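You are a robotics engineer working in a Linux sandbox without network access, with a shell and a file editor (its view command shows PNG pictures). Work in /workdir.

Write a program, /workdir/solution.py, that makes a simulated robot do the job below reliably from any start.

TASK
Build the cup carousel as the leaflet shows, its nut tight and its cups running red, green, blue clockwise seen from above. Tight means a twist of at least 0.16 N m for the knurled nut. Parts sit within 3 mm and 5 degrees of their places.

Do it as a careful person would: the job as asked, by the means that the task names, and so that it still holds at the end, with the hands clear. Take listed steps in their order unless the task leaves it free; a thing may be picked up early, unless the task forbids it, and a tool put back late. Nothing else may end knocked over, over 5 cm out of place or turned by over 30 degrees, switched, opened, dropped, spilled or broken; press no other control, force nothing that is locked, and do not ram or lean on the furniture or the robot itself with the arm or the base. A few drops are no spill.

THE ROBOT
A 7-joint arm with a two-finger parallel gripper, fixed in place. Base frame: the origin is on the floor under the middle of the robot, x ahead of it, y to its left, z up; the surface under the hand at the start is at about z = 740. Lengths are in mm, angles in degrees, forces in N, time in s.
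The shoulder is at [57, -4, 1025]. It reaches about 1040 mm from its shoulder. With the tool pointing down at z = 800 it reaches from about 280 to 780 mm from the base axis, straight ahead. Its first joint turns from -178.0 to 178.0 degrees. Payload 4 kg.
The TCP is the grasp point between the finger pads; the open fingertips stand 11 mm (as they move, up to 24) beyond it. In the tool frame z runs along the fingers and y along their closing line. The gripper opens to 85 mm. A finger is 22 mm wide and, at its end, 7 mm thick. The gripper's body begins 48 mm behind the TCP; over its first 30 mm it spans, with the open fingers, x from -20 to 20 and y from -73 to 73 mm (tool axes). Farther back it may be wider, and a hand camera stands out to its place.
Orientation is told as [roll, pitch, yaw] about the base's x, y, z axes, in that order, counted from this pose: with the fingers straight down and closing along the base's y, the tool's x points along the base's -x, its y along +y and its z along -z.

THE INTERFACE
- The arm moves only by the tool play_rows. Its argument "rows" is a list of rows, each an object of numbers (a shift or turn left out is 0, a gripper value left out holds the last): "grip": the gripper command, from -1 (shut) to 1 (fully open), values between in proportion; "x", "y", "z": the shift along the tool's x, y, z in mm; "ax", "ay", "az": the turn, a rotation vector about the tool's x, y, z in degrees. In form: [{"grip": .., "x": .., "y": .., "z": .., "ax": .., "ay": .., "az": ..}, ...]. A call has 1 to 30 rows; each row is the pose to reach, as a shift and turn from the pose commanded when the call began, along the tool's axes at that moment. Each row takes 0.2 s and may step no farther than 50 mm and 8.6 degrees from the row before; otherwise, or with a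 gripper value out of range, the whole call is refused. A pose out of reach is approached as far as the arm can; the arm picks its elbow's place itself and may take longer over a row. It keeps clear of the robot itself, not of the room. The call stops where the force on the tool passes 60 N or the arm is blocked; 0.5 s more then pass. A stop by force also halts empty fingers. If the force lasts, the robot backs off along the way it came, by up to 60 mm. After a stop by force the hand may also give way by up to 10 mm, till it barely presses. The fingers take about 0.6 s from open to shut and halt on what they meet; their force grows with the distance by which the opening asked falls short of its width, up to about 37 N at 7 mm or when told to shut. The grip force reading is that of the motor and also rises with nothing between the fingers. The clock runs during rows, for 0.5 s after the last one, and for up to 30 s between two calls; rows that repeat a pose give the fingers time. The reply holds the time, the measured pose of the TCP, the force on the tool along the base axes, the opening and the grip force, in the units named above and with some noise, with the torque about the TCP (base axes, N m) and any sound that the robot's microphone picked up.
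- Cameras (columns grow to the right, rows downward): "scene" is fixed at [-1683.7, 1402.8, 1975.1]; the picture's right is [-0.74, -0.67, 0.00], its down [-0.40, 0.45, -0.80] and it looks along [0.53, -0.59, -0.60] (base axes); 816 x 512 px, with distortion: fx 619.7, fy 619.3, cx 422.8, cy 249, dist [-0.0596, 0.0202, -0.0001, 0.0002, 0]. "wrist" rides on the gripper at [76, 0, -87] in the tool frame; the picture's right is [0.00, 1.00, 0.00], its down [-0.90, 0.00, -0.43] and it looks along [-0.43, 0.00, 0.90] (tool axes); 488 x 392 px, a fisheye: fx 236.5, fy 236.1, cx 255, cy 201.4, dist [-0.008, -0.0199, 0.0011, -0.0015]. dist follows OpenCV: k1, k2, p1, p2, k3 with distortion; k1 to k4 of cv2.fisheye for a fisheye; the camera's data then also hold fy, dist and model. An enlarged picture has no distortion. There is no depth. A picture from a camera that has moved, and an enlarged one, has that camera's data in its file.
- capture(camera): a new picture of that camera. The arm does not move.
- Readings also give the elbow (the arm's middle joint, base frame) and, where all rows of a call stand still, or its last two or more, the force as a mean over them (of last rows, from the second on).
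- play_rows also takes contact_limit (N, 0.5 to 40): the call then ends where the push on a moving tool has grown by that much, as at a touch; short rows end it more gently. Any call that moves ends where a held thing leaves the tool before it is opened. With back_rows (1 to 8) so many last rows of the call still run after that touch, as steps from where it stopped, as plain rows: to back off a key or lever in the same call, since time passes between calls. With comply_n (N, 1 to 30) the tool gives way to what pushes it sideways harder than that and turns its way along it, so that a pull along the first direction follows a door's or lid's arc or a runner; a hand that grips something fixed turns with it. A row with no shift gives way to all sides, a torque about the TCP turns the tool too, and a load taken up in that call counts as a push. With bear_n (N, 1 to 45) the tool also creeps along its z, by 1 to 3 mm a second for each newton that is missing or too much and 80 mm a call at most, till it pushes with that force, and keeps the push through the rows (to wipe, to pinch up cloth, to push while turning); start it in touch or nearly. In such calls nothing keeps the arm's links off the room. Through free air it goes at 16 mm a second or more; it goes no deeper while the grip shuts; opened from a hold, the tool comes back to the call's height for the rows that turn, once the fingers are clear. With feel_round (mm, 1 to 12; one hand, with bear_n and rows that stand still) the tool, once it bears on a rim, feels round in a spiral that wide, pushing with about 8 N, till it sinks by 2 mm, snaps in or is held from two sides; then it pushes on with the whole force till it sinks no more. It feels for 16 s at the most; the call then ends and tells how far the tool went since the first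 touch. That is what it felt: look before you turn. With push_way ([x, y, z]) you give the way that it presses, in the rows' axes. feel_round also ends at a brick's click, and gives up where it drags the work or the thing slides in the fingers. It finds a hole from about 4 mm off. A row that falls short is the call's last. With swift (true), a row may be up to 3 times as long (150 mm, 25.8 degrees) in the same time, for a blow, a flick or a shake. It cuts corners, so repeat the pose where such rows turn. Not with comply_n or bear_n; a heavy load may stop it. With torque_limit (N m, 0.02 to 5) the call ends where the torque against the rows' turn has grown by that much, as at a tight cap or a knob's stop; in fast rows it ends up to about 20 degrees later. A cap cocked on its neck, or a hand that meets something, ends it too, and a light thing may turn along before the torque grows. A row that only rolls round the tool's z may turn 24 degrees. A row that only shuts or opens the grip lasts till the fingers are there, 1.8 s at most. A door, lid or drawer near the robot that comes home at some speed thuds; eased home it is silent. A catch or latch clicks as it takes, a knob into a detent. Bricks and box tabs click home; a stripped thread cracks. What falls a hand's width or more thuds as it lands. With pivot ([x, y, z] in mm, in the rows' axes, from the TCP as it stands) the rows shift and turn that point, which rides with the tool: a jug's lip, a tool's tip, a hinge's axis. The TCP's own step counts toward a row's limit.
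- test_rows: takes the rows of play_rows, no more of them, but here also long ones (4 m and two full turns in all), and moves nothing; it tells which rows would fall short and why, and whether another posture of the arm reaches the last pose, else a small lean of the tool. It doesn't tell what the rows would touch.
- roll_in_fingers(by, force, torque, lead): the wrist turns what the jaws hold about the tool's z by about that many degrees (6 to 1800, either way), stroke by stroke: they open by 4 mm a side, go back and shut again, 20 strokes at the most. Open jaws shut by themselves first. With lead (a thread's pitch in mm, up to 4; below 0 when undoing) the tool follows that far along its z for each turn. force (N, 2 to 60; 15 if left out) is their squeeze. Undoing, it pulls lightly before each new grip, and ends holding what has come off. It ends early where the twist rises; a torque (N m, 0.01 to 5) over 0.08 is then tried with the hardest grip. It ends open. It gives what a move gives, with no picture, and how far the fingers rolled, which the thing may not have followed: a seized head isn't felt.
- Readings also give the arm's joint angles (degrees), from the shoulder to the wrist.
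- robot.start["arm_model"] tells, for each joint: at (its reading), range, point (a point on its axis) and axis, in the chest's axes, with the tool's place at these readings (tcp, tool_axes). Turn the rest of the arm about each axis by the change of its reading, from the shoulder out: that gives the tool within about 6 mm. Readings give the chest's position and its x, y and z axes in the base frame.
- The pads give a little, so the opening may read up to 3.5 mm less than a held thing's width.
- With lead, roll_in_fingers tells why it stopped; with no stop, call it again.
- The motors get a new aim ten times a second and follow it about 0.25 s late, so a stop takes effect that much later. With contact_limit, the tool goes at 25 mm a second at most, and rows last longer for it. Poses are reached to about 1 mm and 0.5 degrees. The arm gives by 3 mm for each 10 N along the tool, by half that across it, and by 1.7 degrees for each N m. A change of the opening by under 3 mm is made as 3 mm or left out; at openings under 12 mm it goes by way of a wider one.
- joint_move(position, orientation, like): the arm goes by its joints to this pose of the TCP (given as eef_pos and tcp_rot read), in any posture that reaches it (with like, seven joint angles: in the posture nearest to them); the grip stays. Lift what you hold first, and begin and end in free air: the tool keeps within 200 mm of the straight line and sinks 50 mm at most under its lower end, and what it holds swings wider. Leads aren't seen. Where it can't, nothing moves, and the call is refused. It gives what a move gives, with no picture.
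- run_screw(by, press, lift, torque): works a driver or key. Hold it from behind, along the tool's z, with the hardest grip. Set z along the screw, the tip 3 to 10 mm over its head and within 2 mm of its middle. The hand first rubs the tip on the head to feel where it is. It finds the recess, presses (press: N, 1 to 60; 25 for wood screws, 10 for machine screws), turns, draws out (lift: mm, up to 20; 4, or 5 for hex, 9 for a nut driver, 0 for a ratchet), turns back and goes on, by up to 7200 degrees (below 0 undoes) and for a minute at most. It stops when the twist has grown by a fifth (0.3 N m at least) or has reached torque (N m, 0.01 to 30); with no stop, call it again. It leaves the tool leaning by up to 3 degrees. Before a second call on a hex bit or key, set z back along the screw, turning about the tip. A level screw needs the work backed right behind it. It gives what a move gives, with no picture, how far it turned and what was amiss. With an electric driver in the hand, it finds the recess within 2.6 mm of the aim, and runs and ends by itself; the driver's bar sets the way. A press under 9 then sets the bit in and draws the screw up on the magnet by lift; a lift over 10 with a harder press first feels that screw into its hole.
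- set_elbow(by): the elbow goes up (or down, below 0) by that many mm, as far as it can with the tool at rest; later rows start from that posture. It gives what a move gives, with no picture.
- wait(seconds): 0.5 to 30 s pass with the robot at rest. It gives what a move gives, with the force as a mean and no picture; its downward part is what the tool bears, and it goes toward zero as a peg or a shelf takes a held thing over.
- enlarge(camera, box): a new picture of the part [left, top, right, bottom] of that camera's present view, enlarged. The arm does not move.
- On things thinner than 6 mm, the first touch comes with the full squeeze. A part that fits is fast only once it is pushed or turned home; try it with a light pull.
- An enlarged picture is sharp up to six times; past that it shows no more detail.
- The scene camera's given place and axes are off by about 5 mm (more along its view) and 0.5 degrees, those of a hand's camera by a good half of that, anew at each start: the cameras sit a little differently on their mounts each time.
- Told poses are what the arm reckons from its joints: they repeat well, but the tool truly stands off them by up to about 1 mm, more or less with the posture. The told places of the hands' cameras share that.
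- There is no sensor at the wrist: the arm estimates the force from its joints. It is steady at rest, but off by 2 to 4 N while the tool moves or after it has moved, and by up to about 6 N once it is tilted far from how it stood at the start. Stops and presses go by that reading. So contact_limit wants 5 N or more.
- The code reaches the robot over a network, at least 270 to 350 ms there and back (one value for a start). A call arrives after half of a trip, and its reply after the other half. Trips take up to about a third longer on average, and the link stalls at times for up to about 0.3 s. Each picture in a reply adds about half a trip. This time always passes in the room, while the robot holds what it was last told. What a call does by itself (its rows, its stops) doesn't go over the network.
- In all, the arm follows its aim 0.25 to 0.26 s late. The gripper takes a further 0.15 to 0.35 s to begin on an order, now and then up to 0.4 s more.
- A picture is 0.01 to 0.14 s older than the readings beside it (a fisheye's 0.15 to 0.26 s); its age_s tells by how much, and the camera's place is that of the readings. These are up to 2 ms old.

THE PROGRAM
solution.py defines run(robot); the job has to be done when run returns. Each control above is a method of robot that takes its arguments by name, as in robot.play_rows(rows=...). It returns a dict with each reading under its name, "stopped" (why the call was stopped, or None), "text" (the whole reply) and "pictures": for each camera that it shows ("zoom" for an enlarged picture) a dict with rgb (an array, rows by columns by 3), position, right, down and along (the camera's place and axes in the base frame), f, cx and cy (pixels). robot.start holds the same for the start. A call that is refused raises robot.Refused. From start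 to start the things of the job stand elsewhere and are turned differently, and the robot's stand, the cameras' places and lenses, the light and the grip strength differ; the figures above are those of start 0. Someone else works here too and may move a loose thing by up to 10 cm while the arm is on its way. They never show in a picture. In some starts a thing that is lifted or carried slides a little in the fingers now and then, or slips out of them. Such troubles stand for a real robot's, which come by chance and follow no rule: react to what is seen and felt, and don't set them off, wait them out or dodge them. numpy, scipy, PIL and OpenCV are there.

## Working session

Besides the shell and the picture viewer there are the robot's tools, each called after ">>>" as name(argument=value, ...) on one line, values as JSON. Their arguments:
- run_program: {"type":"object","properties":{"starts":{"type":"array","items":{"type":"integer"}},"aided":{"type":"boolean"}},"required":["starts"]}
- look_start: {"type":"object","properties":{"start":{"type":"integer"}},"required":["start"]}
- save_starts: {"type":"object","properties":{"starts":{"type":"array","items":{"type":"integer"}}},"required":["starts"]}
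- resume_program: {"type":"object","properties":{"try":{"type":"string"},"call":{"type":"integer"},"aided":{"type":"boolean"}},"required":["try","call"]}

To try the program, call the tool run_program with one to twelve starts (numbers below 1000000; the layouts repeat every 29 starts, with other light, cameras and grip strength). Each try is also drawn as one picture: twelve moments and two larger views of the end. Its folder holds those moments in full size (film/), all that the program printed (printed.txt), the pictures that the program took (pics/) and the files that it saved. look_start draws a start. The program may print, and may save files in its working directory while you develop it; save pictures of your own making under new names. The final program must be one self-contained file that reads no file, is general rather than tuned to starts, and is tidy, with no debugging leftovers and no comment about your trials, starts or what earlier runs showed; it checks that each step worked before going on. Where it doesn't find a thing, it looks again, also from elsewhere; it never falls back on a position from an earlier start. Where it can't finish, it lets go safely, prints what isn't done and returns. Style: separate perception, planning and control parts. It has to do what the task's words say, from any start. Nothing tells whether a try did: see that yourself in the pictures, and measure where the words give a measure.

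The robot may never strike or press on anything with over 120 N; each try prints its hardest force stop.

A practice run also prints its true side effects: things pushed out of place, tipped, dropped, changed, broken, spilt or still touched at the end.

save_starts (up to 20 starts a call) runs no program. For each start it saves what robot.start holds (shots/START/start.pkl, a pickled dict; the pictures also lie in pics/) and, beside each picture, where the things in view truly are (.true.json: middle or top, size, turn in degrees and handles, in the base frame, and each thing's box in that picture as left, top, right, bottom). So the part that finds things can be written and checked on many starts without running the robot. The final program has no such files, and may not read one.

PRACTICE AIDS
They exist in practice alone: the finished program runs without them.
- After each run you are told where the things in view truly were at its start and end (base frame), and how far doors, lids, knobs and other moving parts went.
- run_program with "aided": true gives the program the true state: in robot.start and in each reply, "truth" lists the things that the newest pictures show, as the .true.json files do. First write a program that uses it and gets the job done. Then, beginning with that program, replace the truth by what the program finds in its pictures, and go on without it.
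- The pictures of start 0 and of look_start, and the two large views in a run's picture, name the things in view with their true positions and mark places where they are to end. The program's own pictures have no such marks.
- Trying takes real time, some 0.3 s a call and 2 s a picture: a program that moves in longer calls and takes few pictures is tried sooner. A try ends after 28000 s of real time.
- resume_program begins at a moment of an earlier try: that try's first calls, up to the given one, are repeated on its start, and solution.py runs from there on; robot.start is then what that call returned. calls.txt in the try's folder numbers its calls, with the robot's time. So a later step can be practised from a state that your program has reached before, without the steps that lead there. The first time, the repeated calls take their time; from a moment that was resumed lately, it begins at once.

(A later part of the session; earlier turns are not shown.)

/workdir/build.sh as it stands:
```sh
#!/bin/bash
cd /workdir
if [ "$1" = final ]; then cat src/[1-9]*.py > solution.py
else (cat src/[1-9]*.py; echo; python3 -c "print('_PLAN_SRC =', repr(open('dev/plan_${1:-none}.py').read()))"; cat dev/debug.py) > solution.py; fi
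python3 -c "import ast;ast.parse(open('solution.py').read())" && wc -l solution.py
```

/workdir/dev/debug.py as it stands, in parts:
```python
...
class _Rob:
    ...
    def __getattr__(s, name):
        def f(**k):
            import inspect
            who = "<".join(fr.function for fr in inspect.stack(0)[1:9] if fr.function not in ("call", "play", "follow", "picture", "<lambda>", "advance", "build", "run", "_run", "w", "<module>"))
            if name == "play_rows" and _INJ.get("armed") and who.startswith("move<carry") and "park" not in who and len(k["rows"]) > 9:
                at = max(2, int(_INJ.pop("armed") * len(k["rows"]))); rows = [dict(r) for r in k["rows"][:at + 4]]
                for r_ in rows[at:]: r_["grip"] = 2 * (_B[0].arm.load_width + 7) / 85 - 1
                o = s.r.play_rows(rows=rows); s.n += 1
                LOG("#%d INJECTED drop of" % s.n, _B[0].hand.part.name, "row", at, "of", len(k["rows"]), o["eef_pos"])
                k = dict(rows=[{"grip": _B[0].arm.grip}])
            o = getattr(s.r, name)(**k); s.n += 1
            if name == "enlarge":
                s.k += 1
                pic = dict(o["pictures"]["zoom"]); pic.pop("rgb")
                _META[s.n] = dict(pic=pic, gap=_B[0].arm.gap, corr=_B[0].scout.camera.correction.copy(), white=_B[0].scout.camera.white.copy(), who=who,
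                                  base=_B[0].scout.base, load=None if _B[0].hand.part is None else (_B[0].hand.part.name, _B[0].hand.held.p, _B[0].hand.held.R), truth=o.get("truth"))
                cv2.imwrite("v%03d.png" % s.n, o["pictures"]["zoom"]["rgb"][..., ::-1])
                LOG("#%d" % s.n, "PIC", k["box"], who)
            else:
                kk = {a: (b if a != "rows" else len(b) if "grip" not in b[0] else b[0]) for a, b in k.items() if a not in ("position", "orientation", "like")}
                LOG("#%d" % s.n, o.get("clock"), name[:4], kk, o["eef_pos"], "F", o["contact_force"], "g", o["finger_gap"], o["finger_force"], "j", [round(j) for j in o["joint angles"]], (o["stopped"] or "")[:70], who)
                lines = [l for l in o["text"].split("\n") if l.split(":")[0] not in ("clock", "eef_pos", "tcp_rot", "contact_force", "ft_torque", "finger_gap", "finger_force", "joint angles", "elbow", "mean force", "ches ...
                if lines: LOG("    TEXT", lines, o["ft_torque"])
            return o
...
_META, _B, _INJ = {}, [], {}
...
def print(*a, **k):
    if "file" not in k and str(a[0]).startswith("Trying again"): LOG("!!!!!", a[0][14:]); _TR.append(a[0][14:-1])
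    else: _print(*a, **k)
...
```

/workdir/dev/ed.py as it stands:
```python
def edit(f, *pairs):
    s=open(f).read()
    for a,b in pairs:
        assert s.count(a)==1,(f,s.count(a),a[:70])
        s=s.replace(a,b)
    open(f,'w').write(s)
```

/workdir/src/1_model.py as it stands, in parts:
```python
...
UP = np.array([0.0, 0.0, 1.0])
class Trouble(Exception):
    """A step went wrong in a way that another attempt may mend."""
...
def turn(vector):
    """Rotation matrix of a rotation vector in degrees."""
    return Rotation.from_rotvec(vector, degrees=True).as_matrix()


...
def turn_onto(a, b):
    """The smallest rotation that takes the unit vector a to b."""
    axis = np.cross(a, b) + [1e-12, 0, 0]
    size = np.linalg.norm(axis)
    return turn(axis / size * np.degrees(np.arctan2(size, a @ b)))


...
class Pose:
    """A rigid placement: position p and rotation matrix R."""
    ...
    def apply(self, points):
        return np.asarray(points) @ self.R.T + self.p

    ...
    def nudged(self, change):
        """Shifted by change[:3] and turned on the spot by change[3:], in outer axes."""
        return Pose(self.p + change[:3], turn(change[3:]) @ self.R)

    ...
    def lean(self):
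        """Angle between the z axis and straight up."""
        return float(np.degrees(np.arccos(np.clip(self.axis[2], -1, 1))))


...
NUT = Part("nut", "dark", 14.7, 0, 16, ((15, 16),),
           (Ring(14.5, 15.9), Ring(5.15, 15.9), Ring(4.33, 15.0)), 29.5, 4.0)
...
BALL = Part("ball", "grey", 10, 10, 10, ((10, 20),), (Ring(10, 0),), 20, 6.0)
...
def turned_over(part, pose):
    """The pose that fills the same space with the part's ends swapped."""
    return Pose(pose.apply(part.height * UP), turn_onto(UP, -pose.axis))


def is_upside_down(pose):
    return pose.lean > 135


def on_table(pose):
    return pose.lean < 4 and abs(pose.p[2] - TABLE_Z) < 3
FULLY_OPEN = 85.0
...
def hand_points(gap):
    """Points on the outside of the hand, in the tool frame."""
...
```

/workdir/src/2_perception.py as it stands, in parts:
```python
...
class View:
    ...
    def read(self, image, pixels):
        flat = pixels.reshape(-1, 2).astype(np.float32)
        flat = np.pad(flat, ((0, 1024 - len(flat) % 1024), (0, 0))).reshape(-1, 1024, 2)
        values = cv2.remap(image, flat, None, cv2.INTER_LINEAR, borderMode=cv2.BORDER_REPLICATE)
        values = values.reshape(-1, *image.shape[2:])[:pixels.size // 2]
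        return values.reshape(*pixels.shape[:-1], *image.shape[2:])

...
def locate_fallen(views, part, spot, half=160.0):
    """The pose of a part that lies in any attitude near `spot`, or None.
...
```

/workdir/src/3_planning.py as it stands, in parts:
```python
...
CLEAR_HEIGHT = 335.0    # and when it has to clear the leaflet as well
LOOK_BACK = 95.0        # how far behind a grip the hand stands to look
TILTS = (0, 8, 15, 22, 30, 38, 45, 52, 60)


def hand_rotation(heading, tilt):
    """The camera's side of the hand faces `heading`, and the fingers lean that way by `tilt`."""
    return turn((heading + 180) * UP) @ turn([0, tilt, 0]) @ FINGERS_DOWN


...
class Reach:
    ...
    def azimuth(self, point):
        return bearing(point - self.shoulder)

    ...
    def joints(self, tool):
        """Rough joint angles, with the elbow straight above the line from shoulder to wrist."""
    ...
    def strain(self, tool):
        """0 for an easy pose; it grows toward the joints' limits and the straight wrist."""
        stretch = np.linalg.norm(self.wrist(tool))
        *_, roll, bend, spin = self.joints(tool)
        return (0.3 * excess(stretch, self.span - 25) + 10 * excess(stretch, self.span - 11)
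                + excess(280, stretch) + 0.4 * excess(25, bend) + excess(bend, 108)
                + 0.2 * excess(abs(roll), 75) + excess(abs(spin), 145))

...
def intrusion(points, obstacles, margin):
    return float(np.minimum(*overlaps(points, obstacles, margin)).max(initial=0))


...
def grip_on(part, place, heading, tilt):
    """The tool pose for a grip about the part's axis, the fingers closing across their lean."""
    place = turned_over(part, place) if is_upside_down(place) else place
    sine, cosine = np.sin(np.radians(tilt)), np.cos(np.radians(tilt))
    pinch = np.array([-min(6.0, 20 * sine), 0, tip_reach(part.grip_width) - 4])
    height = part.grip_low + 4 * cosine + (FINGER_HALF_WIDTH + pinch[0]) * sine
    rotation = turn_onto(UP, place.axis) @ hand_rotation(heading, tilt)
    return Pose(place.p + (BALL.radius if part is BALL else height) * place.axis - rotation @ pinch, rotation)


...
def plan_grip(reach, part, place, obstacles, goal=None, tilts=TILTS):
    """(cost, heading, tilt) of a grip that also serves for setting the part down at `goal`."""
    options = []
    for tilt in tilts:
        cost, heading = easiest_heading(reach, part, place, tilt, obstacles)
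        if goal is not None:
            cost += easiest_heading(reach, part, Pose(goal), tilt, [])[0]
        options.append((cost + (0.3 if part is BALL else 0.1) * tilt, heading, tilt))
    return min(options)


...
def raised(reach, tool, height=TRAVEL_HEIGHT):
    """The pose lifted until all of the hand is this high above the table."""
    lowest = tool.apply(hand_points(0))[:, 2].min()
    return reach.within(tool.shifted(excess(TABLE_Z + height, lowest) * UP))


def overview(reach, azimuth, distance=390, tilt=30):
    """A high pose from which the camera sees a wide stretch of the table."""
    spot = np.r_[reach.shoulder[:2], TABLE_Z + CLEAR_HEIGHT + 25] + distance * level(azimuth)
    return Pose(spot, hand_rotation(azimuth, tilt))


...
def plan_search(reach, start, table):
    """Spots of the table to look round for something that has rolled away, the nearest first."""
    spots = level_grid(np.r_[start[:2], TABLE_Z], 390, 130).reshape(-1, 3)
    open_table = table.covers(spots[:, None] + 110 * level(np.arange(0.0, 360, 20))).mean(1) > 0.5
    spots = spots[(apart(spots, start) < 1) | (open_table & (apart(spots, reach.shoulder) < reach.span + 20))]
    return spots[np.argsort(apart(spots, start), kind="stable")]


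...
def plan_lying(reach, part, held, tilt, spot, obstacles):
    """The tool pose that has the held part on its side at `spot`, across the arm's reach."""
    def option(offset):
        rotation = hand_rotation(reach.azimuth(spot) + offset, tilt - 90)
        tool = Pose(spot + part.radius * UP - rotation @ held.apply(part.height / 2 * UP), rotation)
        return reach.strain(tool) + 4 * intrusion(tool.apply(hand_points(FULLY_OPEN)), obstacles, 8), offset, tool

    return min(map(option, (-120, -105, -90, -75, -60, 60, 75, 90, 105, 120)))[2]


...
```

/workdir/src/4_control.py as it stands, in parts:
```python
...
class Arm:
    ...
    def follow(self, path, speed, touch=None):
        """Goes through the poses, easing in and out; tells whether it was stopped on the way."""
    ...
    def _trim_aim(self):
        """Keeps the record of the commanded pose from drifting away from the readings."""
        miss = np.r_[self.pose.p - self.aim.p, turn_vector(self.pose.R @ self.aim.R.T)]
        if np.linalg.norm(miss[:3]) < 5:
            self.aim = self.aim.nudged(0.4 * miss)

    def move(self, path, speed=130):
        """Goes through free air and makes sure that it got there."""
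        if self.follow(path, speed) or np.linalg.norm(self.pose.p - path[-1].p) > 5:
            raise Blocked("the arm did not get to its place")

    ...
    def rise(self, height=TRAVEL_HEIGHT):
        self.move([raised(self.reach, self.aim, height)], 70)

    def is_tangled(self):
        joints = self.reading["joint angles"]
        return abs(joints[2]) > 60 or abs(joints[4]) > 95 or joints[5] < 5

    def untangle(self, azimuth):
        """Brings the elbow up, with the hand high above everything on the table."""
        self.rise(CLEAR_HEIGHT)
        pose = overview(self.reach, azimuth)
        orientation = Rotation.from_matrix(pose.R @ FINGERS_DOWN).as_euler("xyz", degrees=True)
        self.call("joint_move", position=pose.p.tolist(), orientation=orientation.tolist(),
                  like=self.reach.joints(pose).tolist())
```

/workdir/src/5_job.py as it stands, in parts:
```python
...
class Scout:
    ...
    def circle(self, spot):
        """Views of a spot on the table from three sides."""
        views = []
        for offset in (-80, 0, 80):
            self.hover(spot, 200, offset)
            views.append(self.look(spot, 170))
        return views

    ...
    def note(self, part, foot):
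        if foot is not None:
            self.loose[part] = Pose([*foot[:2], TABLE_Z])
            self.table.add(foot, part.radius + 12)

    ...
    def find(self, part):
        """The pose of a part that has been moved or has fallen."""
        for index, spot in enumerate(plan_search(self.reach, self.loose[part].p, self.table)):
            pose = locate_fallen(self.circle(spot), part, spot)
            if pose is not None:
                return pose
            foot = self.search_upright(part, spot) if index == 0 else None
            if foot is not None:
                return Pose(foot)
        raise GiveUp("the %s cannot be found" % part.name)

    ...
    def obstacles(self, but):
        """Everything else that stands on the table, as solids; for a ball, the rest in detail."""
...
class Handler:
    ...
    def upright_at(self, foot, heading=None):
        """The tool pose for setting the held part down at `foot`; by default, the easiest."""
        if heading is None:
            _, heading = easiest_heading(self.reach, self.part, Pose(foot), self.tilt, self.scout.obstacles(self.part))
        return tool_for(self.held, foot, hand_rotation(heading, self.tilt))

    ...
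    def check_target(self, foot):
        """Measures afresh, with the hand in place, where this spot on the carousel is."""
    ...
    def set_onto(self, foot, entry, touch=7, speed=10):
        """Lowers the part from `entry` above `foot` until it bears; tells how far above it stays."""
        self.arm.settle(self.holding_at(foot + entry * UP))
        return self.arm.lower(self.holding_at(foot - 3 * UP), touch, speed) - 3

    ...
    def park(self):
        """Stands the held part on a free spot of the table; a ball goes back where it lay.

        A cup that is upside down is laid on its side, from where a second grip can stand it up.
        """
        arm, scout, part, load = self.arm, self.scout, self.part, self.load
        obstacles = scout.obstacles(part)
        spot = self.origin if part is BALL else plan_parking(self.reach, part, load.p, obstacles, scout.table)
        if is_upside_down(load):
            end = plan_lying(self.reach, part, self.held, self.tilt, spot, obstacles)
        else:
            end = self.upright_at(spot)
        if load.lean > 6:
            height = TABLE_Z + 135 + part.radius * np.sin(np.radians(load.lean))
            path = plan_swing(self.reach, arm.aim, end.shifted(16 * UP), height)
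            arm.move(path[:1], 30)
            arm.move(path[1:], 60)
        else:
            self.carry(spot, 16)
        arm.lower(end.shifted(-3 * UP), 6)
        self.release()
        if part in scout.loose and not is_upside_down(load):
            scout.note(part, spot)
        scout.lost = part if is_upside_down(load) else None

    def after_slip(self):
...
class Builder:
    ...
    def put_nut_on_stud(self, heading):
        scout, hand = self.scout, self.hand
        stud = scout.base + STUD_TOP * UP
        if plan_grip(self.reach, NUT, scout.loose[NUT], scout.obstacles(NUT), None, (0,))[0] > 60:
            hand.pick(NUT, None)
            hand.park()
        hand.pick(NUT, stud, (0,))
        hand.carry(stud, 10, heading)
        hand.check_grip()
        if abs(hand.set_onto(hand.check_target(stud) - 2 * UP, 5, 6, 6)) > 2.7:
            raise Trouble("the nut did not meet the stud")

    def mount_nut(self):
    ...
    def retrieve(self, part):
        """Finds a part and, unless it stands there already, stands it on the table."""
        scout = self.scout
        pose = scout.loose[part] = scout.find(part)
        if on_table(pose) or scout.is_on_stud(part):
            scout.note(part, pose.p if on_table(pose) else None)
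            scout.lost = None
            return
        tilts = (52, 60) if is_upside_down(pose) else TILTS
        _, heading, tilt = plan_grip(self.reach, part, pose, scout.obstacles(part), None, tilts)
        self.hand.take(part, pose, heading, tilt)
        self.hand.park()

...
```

View /tmp/m.png

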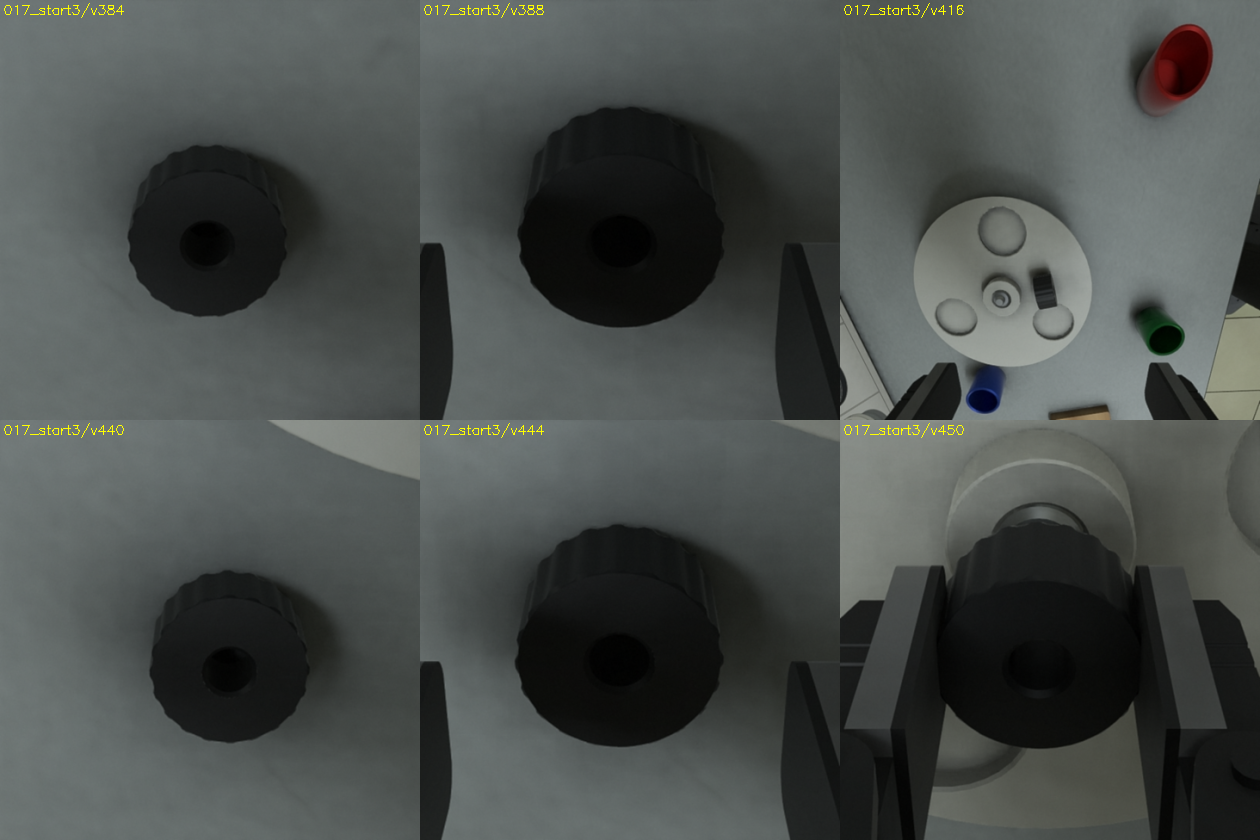

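```bash
cd /workdir && rm -rf /tmp/src_v17 && cp -r src /tmp/src_v17 && cat > /tmp/e.py <<'E'
import sys; sys.path.insert(0,'dev')
from ed import edit
edit('src/1_model.py',
('''def is_upside_down(pose):
    return pose.lean > 135


''',''))
edit('src/3_planning.py',
('''TILTS = (0, 8, 15, 22, 30, 38, 45, 52, 60)
''','''TILTS = (0, 8, 15, 22, 30, 38, 45, 52, 60)      # of grips with which a part can be stood up
ODD_TILTS = (75, 90, -52, -60, -75, -90)        # and of those with which it can only be laid down
'''),
('''    """The tool pose for a grip about the part's axis, the fingers closing across their lean."""
    place = turned_over(part, place) if is_upside_down(place) else place
''','''    """The tool pose for a grip about the part's axis, the fingers closing across their lean.

    A tilt below 0 stands for the like grip from the part's other end.
    """
    place, tilt = (turned_over(part, place), -tilt) if tilt < 0 else (place, tilt)
'''),
('''        options.append((cost + (0.3 if part is BALL else 0.1) * tilt, heading, tilt))
''','''        cost += (0.3 if part is BALL else 0.1) * abs(tilt) + (0 if tilt in TILTS else 25)
        options.append((cost, heading, tilt))
'''),
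('''def overview(reach''','''def relaxed(reach, tool, spin):
    """The pose high above the table with the fingers straight down and the last joint half unwound."""
    rotation = turn(-spin / 2 * UP) @ turn_onto(tool.axis, -UP) @ tool.R
    return raised(reach, Pose(tool.p, rotation), CLEAR_HEIGHT)


def overview(reach'''),
('''        rotation = hand_rotation(reach.azimuth(spot) + offset, tilt - 90)
        tool = Pose(spot + part.radius * UP - rotation @ held.apply(part.height / 2 * UP), rotation)
        return reach.strain(tool) + 4 * intrusion(tool.apply(hand_points(FULLY_OPEN)), obstacles, 8), offset, tool
''','''        rotation = hand_rotation(reach.azimuth(spot) + offset, abs(tilt) - 90)
        tool = Pose(spot + part.radius * UP - rotation @ held.apply(part.height / 2 * UP), rotation)
        next_grip = plan_grip(reach, part, tool @ held, obstacles, None, TILTS[-1:])[0]
        crowding = intrusion(tool.apply(hand_points(FULLY_OPEN)), obstacles, 8)
        return reach.strain(tool) + 4 * crowding + next_grip, offset, tool
'''),
('''    """The tool pose that has the held part on its side at `spot`, across the arm's reach."""''',
 '''    """The tool pose that has the held part on its side at `spot`, ready for a grip that stands it up."""'''),
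)
edit('src/4_control.py',
('''        if np.linalg.norm(miss[:3]) < 5:
            self.aim = self.aim.nudged(0.4 * miss)
''','''        self.aim = self.aim.nudged(0.4 * miss) if np.linalg.norm(miss[:3]) < 5 else self.pose
'''),
('''        self.move([raised(self.reach, self.aim, height)], 70)
''','''        """Lifts the hand as far toward this height as the arm can."""
        self.follow([raised(self.reach, self.aim, height)], 70)
'''),
('''        return abs(joints[2]) > 60 or abs(joints[4]) > 95 or joints[5] < 5
''','''        return abs(joints[2]) > 60 or abs(joints[4]) > 95 or joints[5] < 5 or abs(joints[6]) > 155
'''),
('''        self.rise(CLEAR_HEIGHT)
        pose''','''        self.rise(180)
        self.follow([relaxed(self.reach, self.aim, self.reading["joint angles"][6])], 70)
        pose'''),
)
edit('src/5_job.py',
('''        for index, spot in enumerate(plan_search(self.reach, self.loose[part].p, self.table)):
            pose = locate_fallen(self.circle(spot), part, spot)
            if pose is not None:
                return pose
''','''        last = self.loose[part]
        for index, spot in enumerate(plan_search(self.reach, last.p, self.table)):
            pose = locate_fallen(self.circle(spot), part, spot)
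            if pose is not None:
                # The nut's two faces look alike, so it is taken to face as it last did.
                return turned_over(part, pose) if part is NUT and pose.axis @ last.axis < 0 else pose
'''),
('''        A cup that is upside down is laid on its side, from where a second grip can stand it up.
        """
        arm, scout, part, load = self.arm, self.scout, self.part, self.load
''','''        If the grip does not allow that, the part is laid on its side, where a second grip will.
        """
        arm, scout, part, load = self.arm, self.scout, self.part, self.load
        upright = self.tilt in TILTS
'''),
('''        if is_upside_down(load):
            end = plan_lying(self.reach, part, self.held, self.tilt, spot, obstacles)
        else:
            end = self.upright_at(spot)
''','''        end = self.upright_at(spot) if upright else plan_lying(self.reach, part, self.held, self.tilt, spot, obstacles)
'''),
('''        if part in scout.loose and not is_upside_down(load):
            scout.note(part, spot)
        scout.lost = part if is_upside_down(load) else None
''','''        if part in scout.loose and upright:
            scout.note(part, spot)
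        scout.lost = None if upright else part
'''),
('''        if abs(hand.set_onto(hand.check_target(stud) - 2 * UP, 5, 6, 6)) > 2.7:
            raise Trouble("the nut did not meet the stud")
''','''        above = hand.set_onto(hand.check_target(stud) - 2 * UP, 5, 6, 6)
        if above > 2.7:
            raise Trouble("the nut stuck above the stud")
        if above < -1.7:
            hand.park()
            scout.loose[NUT], scout.lost = turned_over(NUT, scout.loose[NUT]), NUT
            raise Trouble("the nut finds no thread this way up")
'''),
('''        tilts = (52, 60) if is_upside_down(pose) else TILTS
        _, heading, tilt = plan_grip(self.reach, part, pose, scout.obstacles(part), None, tilts)
''','''        cost, heading, tilt = plan_grip(self.reach, part, pose, scout.obstacles(part), None, TILTS + ODD_TILTS)
        if cost > 200:
            raise Trouble("the %s lies where the fingers cannot get at it" % part.name)
'''),
)
E
python3 /tmp/e.py; grep -n is_upside src/*; cat > /tmp/a.py <<'E'
import re,glob,numpy as np
# nut contact: foot height at the end of set_onto in earlier runs
for f in sorted(glob.glob('runs/01[0-7]_*/log.txt')):
    L=open(f).read().split('\n')
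    for i,l in enumerate(L):
        if "locate_held ('nut'" in l:
            z=float(re.findall(r'\[([^\]]*)\]',L[i-1])[0].split(',')[2])
            prev=[x for x in L[:i] if ' play ' in x][-1]; z0=float(re.findall(r'\} \[([^\]]*)\]',prev)[0].split(',')[2])
            nx=[x for x in L[i:i+12] if 'lower<set_onto' in x]
            if nx: print(f[5:16], round(z-z0+float(re.findall(r'\} \[([^\]]*)\]',nx[-1])[0].split(',')[2])-808,1), end=' | ')
E
python3 /tmp/a.py
```

```text
014_start15 -10.1 | 014_start27 -2.1 | 014_start3/ -8.6 | 014_start8/ -8.9 | 016_start3/ 1.3 | 017_start12 1.3 | 017_start14 1.3 | 017_start25 -10.5 | 017_start3/ -2.9 | 017_start3/ -2.8 | 017_start3/ -3.4 | 017_start3/ -3.5 | 017_start3/ -3.1 | 017_start3/ -2.7 | 
```

```bash
cd /workdir && for r in 014_start27 017_start25 014_start15; do grep -B7 -A6 "locate_held ('nut'" runs/$r/log.txt | cut -c1-190; echo; done
```

```text
#213 399.4 play {'rows': 18} [487.3, 465.9, 821.2] F [-1.4, 1.5, -1.3] g 29.2 35.1 j [42, 56, -13, 59, 12, 66, 23]  move<carry<mount_nut
#214 403.8 play {'rows': 18} [550.7, 450.3, 847.6] F [-0.8, 0.5, -0.2] g 29.2 34.8 j [33, 63, -30, 45, 27, 78, 108]  move<carry<mount_nut
#215 PIC [201, 188, 310, 290] look<check_grip<mount_nut
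    fit r14 n3 [550.16, 450.64, 818.88] lean 0.4 d=[0.17, -0.23, -0.76] q=0.93
    fit r14 n3 [550.19, 450.63, 818.84] lean 0.4 d=[0.2, -0.24, 2.21] q=0.93
    fit r14 n3 [541.93, 454.7, 822.43] lean 16.1 d=[-8.06, 3.82, 8.79] q=0.29
    fit r14 n3 [542.63, 452.27, 816.33] lean 5.4 d=[-7.36, 1.39, 6.69] q=0.30
    locate_held ('nut', 'SLID [-0.2, -0.2, 0.8] turn [0.4, 0.4, -0.0]')
#216 PIC [128, 66, 382, 300] look<check_target<mount_nut
    fit r84 n4 [550.77, 450.61, 777.0] lean 0.0 d=[0.15, 0.0, 0.0] q=0.92
#217 406.3 play {'rows': 3} [550.8, 450.6, 841.6] F [0.1, 1.1, 0.5] g 29.2 34.5 j [33, 63, -30, 45, 28, 77, 108]  move<settle<set_onto<mount_nut
#218 408.2 play {'rows': 8, 'contact_limit': 6} [551.2, 450.6, 837.2] F [1.0, 1.3, 1.7] g 29.2 34.8 j [33, 63, -30, 46, 28, 76, 108] stopped in row 5: the force on the tool changed by as muc
#219 415.2 play {'rows': 12, 'bear_n': 5} [551.2, 450.9, 836.5] F [-1.9, 0.8, 4.8] g 28.8 34.7 j [48, 60, 16, 47, -15, 74, -113]  turn_pressing<mount_nut
#220 475.1 roll {'by': 1800, 'force': 15, 'torque': 0.3, 'lead': 1.25} [550.8, 450.9, 834.6] F [-0.1, 1.2, -0.2] g 43.6 0.1 j [52, 61, 27, 49, -24, 74, -160]  screw<tighten_nut<mount_nut

#343 730.6 play {'rows': 18} [574.6, 468.8, 848.0] F [0.4, -1.4, -1.1] g 28.6 31.6 j [39, 67, -14, 31, 13, 83, 116]  move<carry<carry<put_nut_on_stud<mount_nut
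#344 PIC [200, 190, 310, 291] look<check_grip<put_nut_on_stud<mount_nut
    fit r14 n3 [574.59, 469.03, 819.59] lean 0.5 d=[-0.09, 0.07, -0.73] q=0.83
    fit r14 n3 [574.63, 469.01, 819.54] lean 0.5 d=[-0.05, 0.05, 2.22] q=0.83
    fit r14 n3 [574.95, 469.02, 816.51] lean 4.1 d=[0.27, 0.06, 2.19] q=0.47
    fit r14 n3 [563.34, 473.54, 822.64] lean 11.0 d=[-11.34, 4.58, 12.32] q=0.24
    fit r14 n3 [573.16, 469.08, 808.47] lean 2.9 d=[-1.52, 0.12, 2.15] q=0.35
    locate_held ('nut', 'SLID [0.1, 0.0, 0.7] turn [0.1, 0.5, 0.0]')
#345 PIC [128, 67, 380, 301] look<check_target<put_nut_on_stud<mount_nut
    fit r84 n4 [575.05, 468.47, 777.0] lean 0.0 d=[0.16, 0.15, 0.0] q=0.91
#346 733.3 play {'rows': 3} [574.9, 468.3, 840.3] F [1.2, -0.3, -1.9] g 28.6 31.3 j [39, 67, -14, 32, 13, 82, 116]  move<settle<set_onto<put_nut_on_stud<mount_nut
#347 735.9 play {'rows': 8, 'contact_limit': 6} [574.7, 467.9, 837.0] F [-0.3, 0.1, -1.4] g 28.6 31.9 j [39, 67, -14, 33, 13, 81, 116] stopped in row 8: the force on the tool changed by as m
#348 743.0 play {'rows': 12, 'bear_n': 5} [574.8, 467.6, 836.1] F [-0.6, -3.8, 4.0] g 28.6 31.4 j [47, 66, 20, 34, -19, 82, -113]  turn_pressing<mount_nut
#349 802.6 roll {'by': 1800, 'force': 15, 'torque': 0.3, 'lead': 1.25} [575.0, 468.4, 833.1] F [-2.0, -1.1, -0.7] g 42.8 0.1 j [48, 67, 24, 34, -22, 82, -163]  screw<mount_nut

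#210 395.5 play {'rows': 16} [537.7, 446.2, 825.3] F [-0.7, 0.9, -1.9] g 28.8 40.3 j [36, 60, -17, 52, 16, 70, 37]  move<carry<mount_nut
#211 399.6 play {'rows': 16} [587.6, 467.9, 848.2] F [-0.8, 0.2, -0.9] g 28.8 40.7 j [37, 71, -28, 24, 26, 88, 114]  move<carry<mount_nut
#212 PIC [199, 189, 308, 290] look<check_grip<mount_nut
    fit r14 n3 [588.7, 468.16, 819.68] lean 0.5 d=[0.84, 0.28, -0.16] q=0.80
    fit r14 n3 [588.82, 468.14, 819.56] lean 0.4 d=[0.96, 0.26, 2.72] q=0.81
    fit r14 n3 [581.96, 470.05, 820.89] lean 4.1 d=[-5.91, 2.16, 7.05] q=0.17
    fit r14 n3 [588.8, 466.29, 808.51] lean 9.8 d=[0.94, -1.6, -1.33] q=0.36
    locate_held ('nut', 'SLID [-0.8, 0.5, 0.3] turn [0.1, 0.5, -0.0]')
#213 PIC [128, 67, 379, 301] look<check_target<mount_nut
    fit r84 n4 [588.34, 467.57, 777.0] lean 0.0 d=[0.63, -0.33, 0.0] q=0.95
#214 402.1 play {'rows': 3} [586.9, 467.6, 841.2] F [-0.3, 1.0, -1.0] g 28.8 40.8 j [36, 70, -28, 27, 26, 86, 113]  move<settle<set_onto<mount_nut
#215 403.6 play {'rows': 3} [586.9, 467.8, 841.2] F [-0.3, 1.1, -0.9] g 28.8 41.0 j [36, 70, -28, 27, 26, 86, 113]  move<settle<set_onto<mount_nut
#216 405.0 play {'rows': 3} [587.3, 466.7, 841.5] F [-0.3, 0.7, -1.4] g 28.8 40.7 j [36, 70, -28, 27, 26, 86, 113]  move<settle<set_onto<mount_nut
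#217 406.4 play {'rows': 3} [587.3, 466.7, 841.4] F [-0.3, 0.9, -1.5] g 28.8 40.8 j [36, 70, -28, 27, 26, 86, 113]  move<settle<set_onto<mount_nut
```

```bash
cd /workdir && cat > dev/plan_small.py <<'E'
SEED=3
def inject(name, n, rng):
    if "cup" in name: return rng.uniform(0.55, 0.8) if n <= 1 else None
    if name == "nut" and n == 1: return rng.uniform(0.7, 0.9)
E
python3 - <<'E'
import sys; sys.path.insert(0,'/workdir/dev')
from ed import edit
edit('/workdir/dev/debug.py',("for r_ in rows[at:]: r_[\"grip\"] = 2 * (_B[0].arm.load_width + 7) / 85 - 1","for r_ in rows[at:]: r_[\"grip\"] = 2 * (_B[0].arm.load_width + 9) / 85 - 1"))
E
./build.sh small
```

```text
1856 solution.py
```

>>> run_program(starts=[3,12,14,7,20,22], aided=true)

```text
start 3: the program ran to its end; ended at 1145 s after 470 calls; force stops 0; side effects: none; picture: runs/018_start3/film.png
truly, at the start (base frame, mm): carousel base middle [591.0, 356.0, 775.0], turned -140.0 degrees; ball cage middle [442.0, 624.0, 748.0], turned -36.0 degrees; bearing ball middle [304.0, 488.0, 761.0], turned -36.0 degrees; bearing ball middle [338.0, 463.0, 761.0], turned -36.0 degrees; bearing ball middle [372.0, 438.0, 761.0], turned -36.0 degrees; bearing ball middle [329.0, 522.0, 761.0], turned -36.0 degrees; bearing ball middle [363.0, 497.0, 761.0], turned -36.0 degrees; bearing ball middle [397.0, 472.0, 761.0], turned -36.0 degrees; turntable middle [885.0, 286.0, 752.0], turned 119.0 degrees; sorting cup middle [602.0, 140.0, 762.0], turned 138.0 degrees; sorting cup middle [434.0, 284.0, 762.0], turned 70.0 degrees; sorting cup middle [527.0, 480.0, 762.0], turned -107.0 degrees; knurled nut middle [573.0, 213.0, 748.0], turned 10.0 degrees; ball rest middle [350.0, 480.0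, 747.0], turned -36.0 degrees
truly, at the end (base frame, mm): carousel base middle [591.0, 356.0, 775.0], turned -140.0 degrees; ball cage middle [591.0, 356.0, 768.0], turned -61.0 degrees; turntable middle [591.0, 357.0, 789.0], turned 164.0 degrees; sorting cup middle [606.0, 411.0, 803.0], turned -132.0 degrees; sorting cup middle [630.0, 317.0, 803.0], turned -105.0 degrees; sorting cup middle [537.0, 343.0, 803.0], turned -34.0 degrees; knurled nut middle [591.0, 357.0, 810.0], turned -169.0 degrees; leaflet middle [686.0, 659.0, 873.0], turned -41.0 degrees; ball rest middle [351.0, 480.0, 747.0], turned -36.0 degrees
The carousel is built.
{'a part slipped out of the fingers': 5} calls 470 pics 115 clock 1145.1 cpu 51

start 12: the program ran to its end; ended at 1051 s after 430 calls; force stops 0; side effects: none; picture: runs/018_start12/film.png
truly, at the start (base frame, mm): carousel base middle [526.0, 522.0, 775.0], turned -53.0 degrees; ball cage middle [279.0, 765.0, 748.0], turned -57.0 degrees; bearing ball middle [314.0, 607.0, 761.0], turned -52.0 degrees; bearing ball middle [340.0, 573.0, 761.0], turned -52.0 degrees; bearing ball middle [365.0, 540.0, 761.0], turned -52.0 degrees; bearing ball middle [347.0, 632.0, 761.0], turned -52.0 degrees; bearing ball middle [398.0, 566.0, 761.0], turned -52.0 degrees; turntable middle [678.0, 272.0, 752.0], turned 115.0 degrees; sorting cup middle [362.0, 359.0, 762.0], turned -140.0 degrees; sorting cup middle [509.0, 214.0, 762.0], turned 104.0 degrees; sorting cup middle [310.0, 471.0, 762.0], turned 28.0 degrees; knurled nut middle [509.0, 361.0, 748.0], turned 39.0 degrees; ball rest middle [356.0, 586.0, 747.0], turned -52.0 degrees; white plug middle [123.0, 745.0, 747.0], turned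 -45.0 degrees
truly, at the end (base frame, mm): carousel base middle [526.0, 522.0, 775.0], turned -53.0 degrees; ball cage middle [525.0, 522.0, 768.0], turned -101.0 degrees; turntable middle [526.0, 522.0, 789.0], turned 96.0 degrees; sorting cup middle [581.0, 528.0, 803.0], turned 146.0 degrees; sorting cup middle [503.0, 471.0, 803.0], turned -25.0 degrees; sorting cup middle [493.0, 567.0, 803.0], turned 47.0 degrees; knurled nut middle [526.0, 522.0, 810.0], turned -101.0 degrees; ball rest middle [357.0, 587.0, 747.0], turned -52.0 degrees; leaflet middle [713.0, 706.0, 873.0], turned -33.0 degrees
The carousel is built.
{'a part slipped out of the fingers': 3, 'the arm did not get to its place': 1} calls 430 pics 102 clock 1050.8 cpu 45

start 14: the program ran to its end; ended at 961 s after 407 calls; force stops 0; side effects: none; picture: runs/018_start14/film.png
truly, at the start (base frame, mm): carousel base middle [547.0, 490.0, 775.0], turned -75.0 degrees; ball cage middle [403.0, 712.0, 748.0], turned 142.0 degrees; bearing ball middle [260.0, 474.0, 761.0], turned -32.0 degrees; bearing ball middle [296.0, 451.0, 761.0], turned -32.0 degrees; bearing ball middle [331.0, 429.0, 761.0], turned -32.0 degrees; bearing ball middle [283.0, 509.0, 761.0], turned -32.0 degrees; bearing ball middle [318.0, 487.0, 761.0], turned -32.0 degrees; bearing ball middle [354.0, 464.0, 761.0], turned -32.0 degrees; turntable middle [798.0, 202.0, 752.0], turned -76.0 degrees; sorting cup middle [666.0, 82.0, 762.0], turned 180.0 degrees; sorting cup middle [509.0, 265.0, 762.0], turned 125.0 degrees; sorting cup middle [237.0, 660.0, 762.0], turned 6.0 degrees; knurled nut middle [695.0, 319.0, 748.0], turned 38.0 degrees; ball rest middle [307.0, 469.0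, 747.0], turned -32.0 degrees; white plug middle [158.0, 710.0, 747.0], turned -45.0 degrees; blue plug middle [124.0, 746.0, 747.0], turned -45.0 degrees
truly, at the end (base frame, mm): carousel base middle [547.0, 490.0, 775.0], turned -75.0 degrees; ball cage middle [547.0, 490.0, 768.0], turned 117.0 degrees; turntable middle [547.0, 490.0, 789.0], turned -45.0 degrees; sorting cup middle [533.0, 545.0, 803.0], turned -16.0 degrees; sorting cup middle [601.0, 476.0, 803.0], turned 75.0 degrees; sorting cup middle [508.0, 450.0, 803.0], turned 19.0 degrees; knurled nut middle [547.0, 490.0, 810.0], turned -161.0 degrees; ball rest middle [307.0, 469.0, 747.0], turned -32.0 degrees; leaflet middle [758.0, 692.0, 873.0], turned -42.0 degrees
The carousel is built.
{'a part slipped out of the fingers': 4} calls 407 pics 105 clock 961.0 cpu 47

start 7: the program ran to its end; ended at 910 s after 370 calls; force stops 0; side effects: none; picture: runs/018_start7/film.png
truly, at the start (base frame, mm): carousel base middle [529.0, 318.0, 775.0], turned -43.0 degrees; ball cage middle [553.0, 608.0, 748.0], turned -156.0 degrees; bearing ball middle [381.0, 549.0, 761.0], turned -50.0 degrees; bearing ball middle [408.0, 517.0, 761.0], turned -50.0 degrees; bearing ball middle [436.0, 485.0, 761.0], turned -50.0 degrees; bearing ball middle [413.0, 577.0, 761.0], turned -50.0 degrees; bearing ball middle [440.0, 545.0, 761.0], turned -50.0 degrees; bearing ball middle [468.0, 513.0, 761.0], turned -50.0 degrees; turntable middle [796.0, 339.0, 752.0], turned -25.0 degrees; sorting cup middle [636.0, 426.0, 762.0], turned 49.0 degrees; sorting cup middle [758.0, 155.0, 762.0], turned -34.0 degrees; sorting cup middle [328.0, 488.0, 762.0], turned -166.0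 degrees; knurled nut middle [661.0, 151.0, 748.0], turned 132.0 degrees; white plug middle [229.0, 710.0, 747.0], turned -45.0 degrees; blue plug middle [195.0, 746.0, 747.0], turned -45.0 degrees; ball rest middle [424.0, 531.0, 747.0], turned -50.0 degrees
truly, at the end (base frame, mm): carousel base middle [529.0, 318.0, 775.0], turned -43.0 degrees; ball cage middle [529.0, 319.0, 768.0], turned -173.0 degrees; turntable middle [529.0, 319.0, 789.0], turned 13.0 degrees; sorting cup middle [570.0, 357.0, 803.0], turned 51.0 degrees; sorting cup middle [542.0, 264.0, 803.0], turned 65.0 degrees; sorting cup middle [475.0, 335.0, 803.0], turned -170.0 degrees; knurled nut middle [529.0, 318.0, 810.0], turned 101.0 degrees; ball rest middle [425.0, 531.0, 747.0], turned -50.0 degrees
The carousel is built.
{'a part slipped out of the fingers': 1, 'the green cup stuck above its pocket': 1, 'the arm did not get to its place': 1} calls 370 pics 94 clock 909.9 cpu 43

start 20: the program ran to its end; ended at 1200 s after 485 calls; force stops 0; side effects: none; picture: runs/018_start20/film.png
truly, at the start (base frame, mm): carousel base middle [476.0, 274.0, 775.0], turned -119.0 degrees; ball cage middle [542.0, 470.0, 748.0], turned 149.0 degrees; bearing ball middle [321.0, 461.0, 761.0], turned -59.0 degrees; bearing ball middle [343.0, 425.0, 761.0], turned -59.0 degrees; bearing ball middle [365.0, 390.0, 761.0], turned -59.0 degrees; bearing ball middle [357.0, 483.0, 761.0], turned -59.0 degrees; bearing ball middle [379.0, 447.0, 761.0], turned -59.0 degrees; bearing ball middle [401.0, 411.0, 761.0], turned -59.0 degrees; turntable middle [789.0, 189.0, 752.0], turned 49.0 degrees; sorting cup middle [588.0, 341.0, 762.0], turned 38.0 degrees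; sorting cup middle [599.0, 68.0, 762.0], turned 145.0 degrees; sorting cup middle [489.0, 655.0, 762.0], turned 42.0 degrees; knurled nut middle [671.0, 278.0, 748.0], turned -109.0 degrees; ball rest middle [361.0, 436.0, 747.0], turned -59.0 degrees
truly, at the end (base frame, mm): carousel base middle [476.0, 274.0, 775.0], turned -119.0 degrees; ball cage middle [476.0, 274.0, 768.0], turned -177.0 degrees; turntable middle [476.0, 274.0, 789.0], turned 88.0 degrees; sorting cup middle [532.0, 273.0, 803.0], turned -56.0 degrees; sorting cup middle [447.0, 226.0, 803.0], turned -118.0 degrees; sorting cup middle [450.0, 324.0, 803.0], turned 43.0 degrees; knurled nut middle [476.0, 274.0, 810.0], turned -28.0 degrees; ball rest middle [363.0, 437.0, 747.0], turned -58.0 degrees
The carousel is built.
{'a part slipped out of the fingers': 4, 'the red cup is not where it was': 1} calls 485 pics 122 clock 1199.6 cpu 55

start 22: the program ran to its end; ended at 989 s after 423 calls; force stops 0; side effects: none; picture: runs/018_start22/film.png
truly, at the start (base frame, mm): carousel base middle [502.0, 455.0, 775.0], turned -133.0 degrees; ball cage middle [326.0, 584.0, 748.0], turned -142.0 degrees; bearing ball middle [308.0, 401.0, 761.0], turned -42.0 degrees; bearing ball middle [339.0, 372.0, 761.0], turned -42.0 degrees; bearing ball middle [370.0, 344.0, 761.0], turned -42.0 degrees; bearing ball middle [336.0, 432.0, 761.0], turned -42.0 degrees; bearing ball middle [367.0, 403.0, 761.0], turned -42.0 degrees; bearing ball middle [398.0, 375.0, 761.0], turned -42.0 degrees; turntable middle [693.0, 177.0, 752.0], turned -46.0 degrees; sorting cup middle [738.0, 11.0, 762.0], turned -136.0 degrees; sorting cup middle [580.0, 275.0, 762.0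], turned 70.0 degrees; sorting cup middle [247.0, 462.0, 762.0], turned -53.0 degrees; knurled nut middle [430.0, 283.0, 748.0], turned 98.0 degrees
truly, at the end (base frame, mm): carousel base middle [502.0, 455.0, 775.0], turned -133.0 degrees; ball cage middle [502.0, 456.0, 768.0], turned -163.0 degrees; turntable middle [502.0, 456.0, 789.0], turned -16.0 degrees; sorting cup middle [738.0, 11.0, 762.0], turned -136.0 degrees; sorting cup middle [626.0, 306.0, 762.0], turned 123.0 degrees; sorting cup middle [247.0, 462.0, 762.0], turned -53.0 degrees; knurled nut middle [439.0, 402.0, 754.0], turned 127.0 degrees; ball rest middle [354.0, 388.0, 747.0], turned -43.0 degrees; leaflet middle [716.0, 599.0, 873.0], turned -50.0 degrees
Stopped: the fingers did not close on the part. Not done: nut, red cup, green cup, blue cup.
{'a part slipped out of the fingers': 1, 'the fingers did not close on the part': 8, 'the arm did not get to its place': 1} calls 423 pics 106 clock 989.2 cpu 60
```

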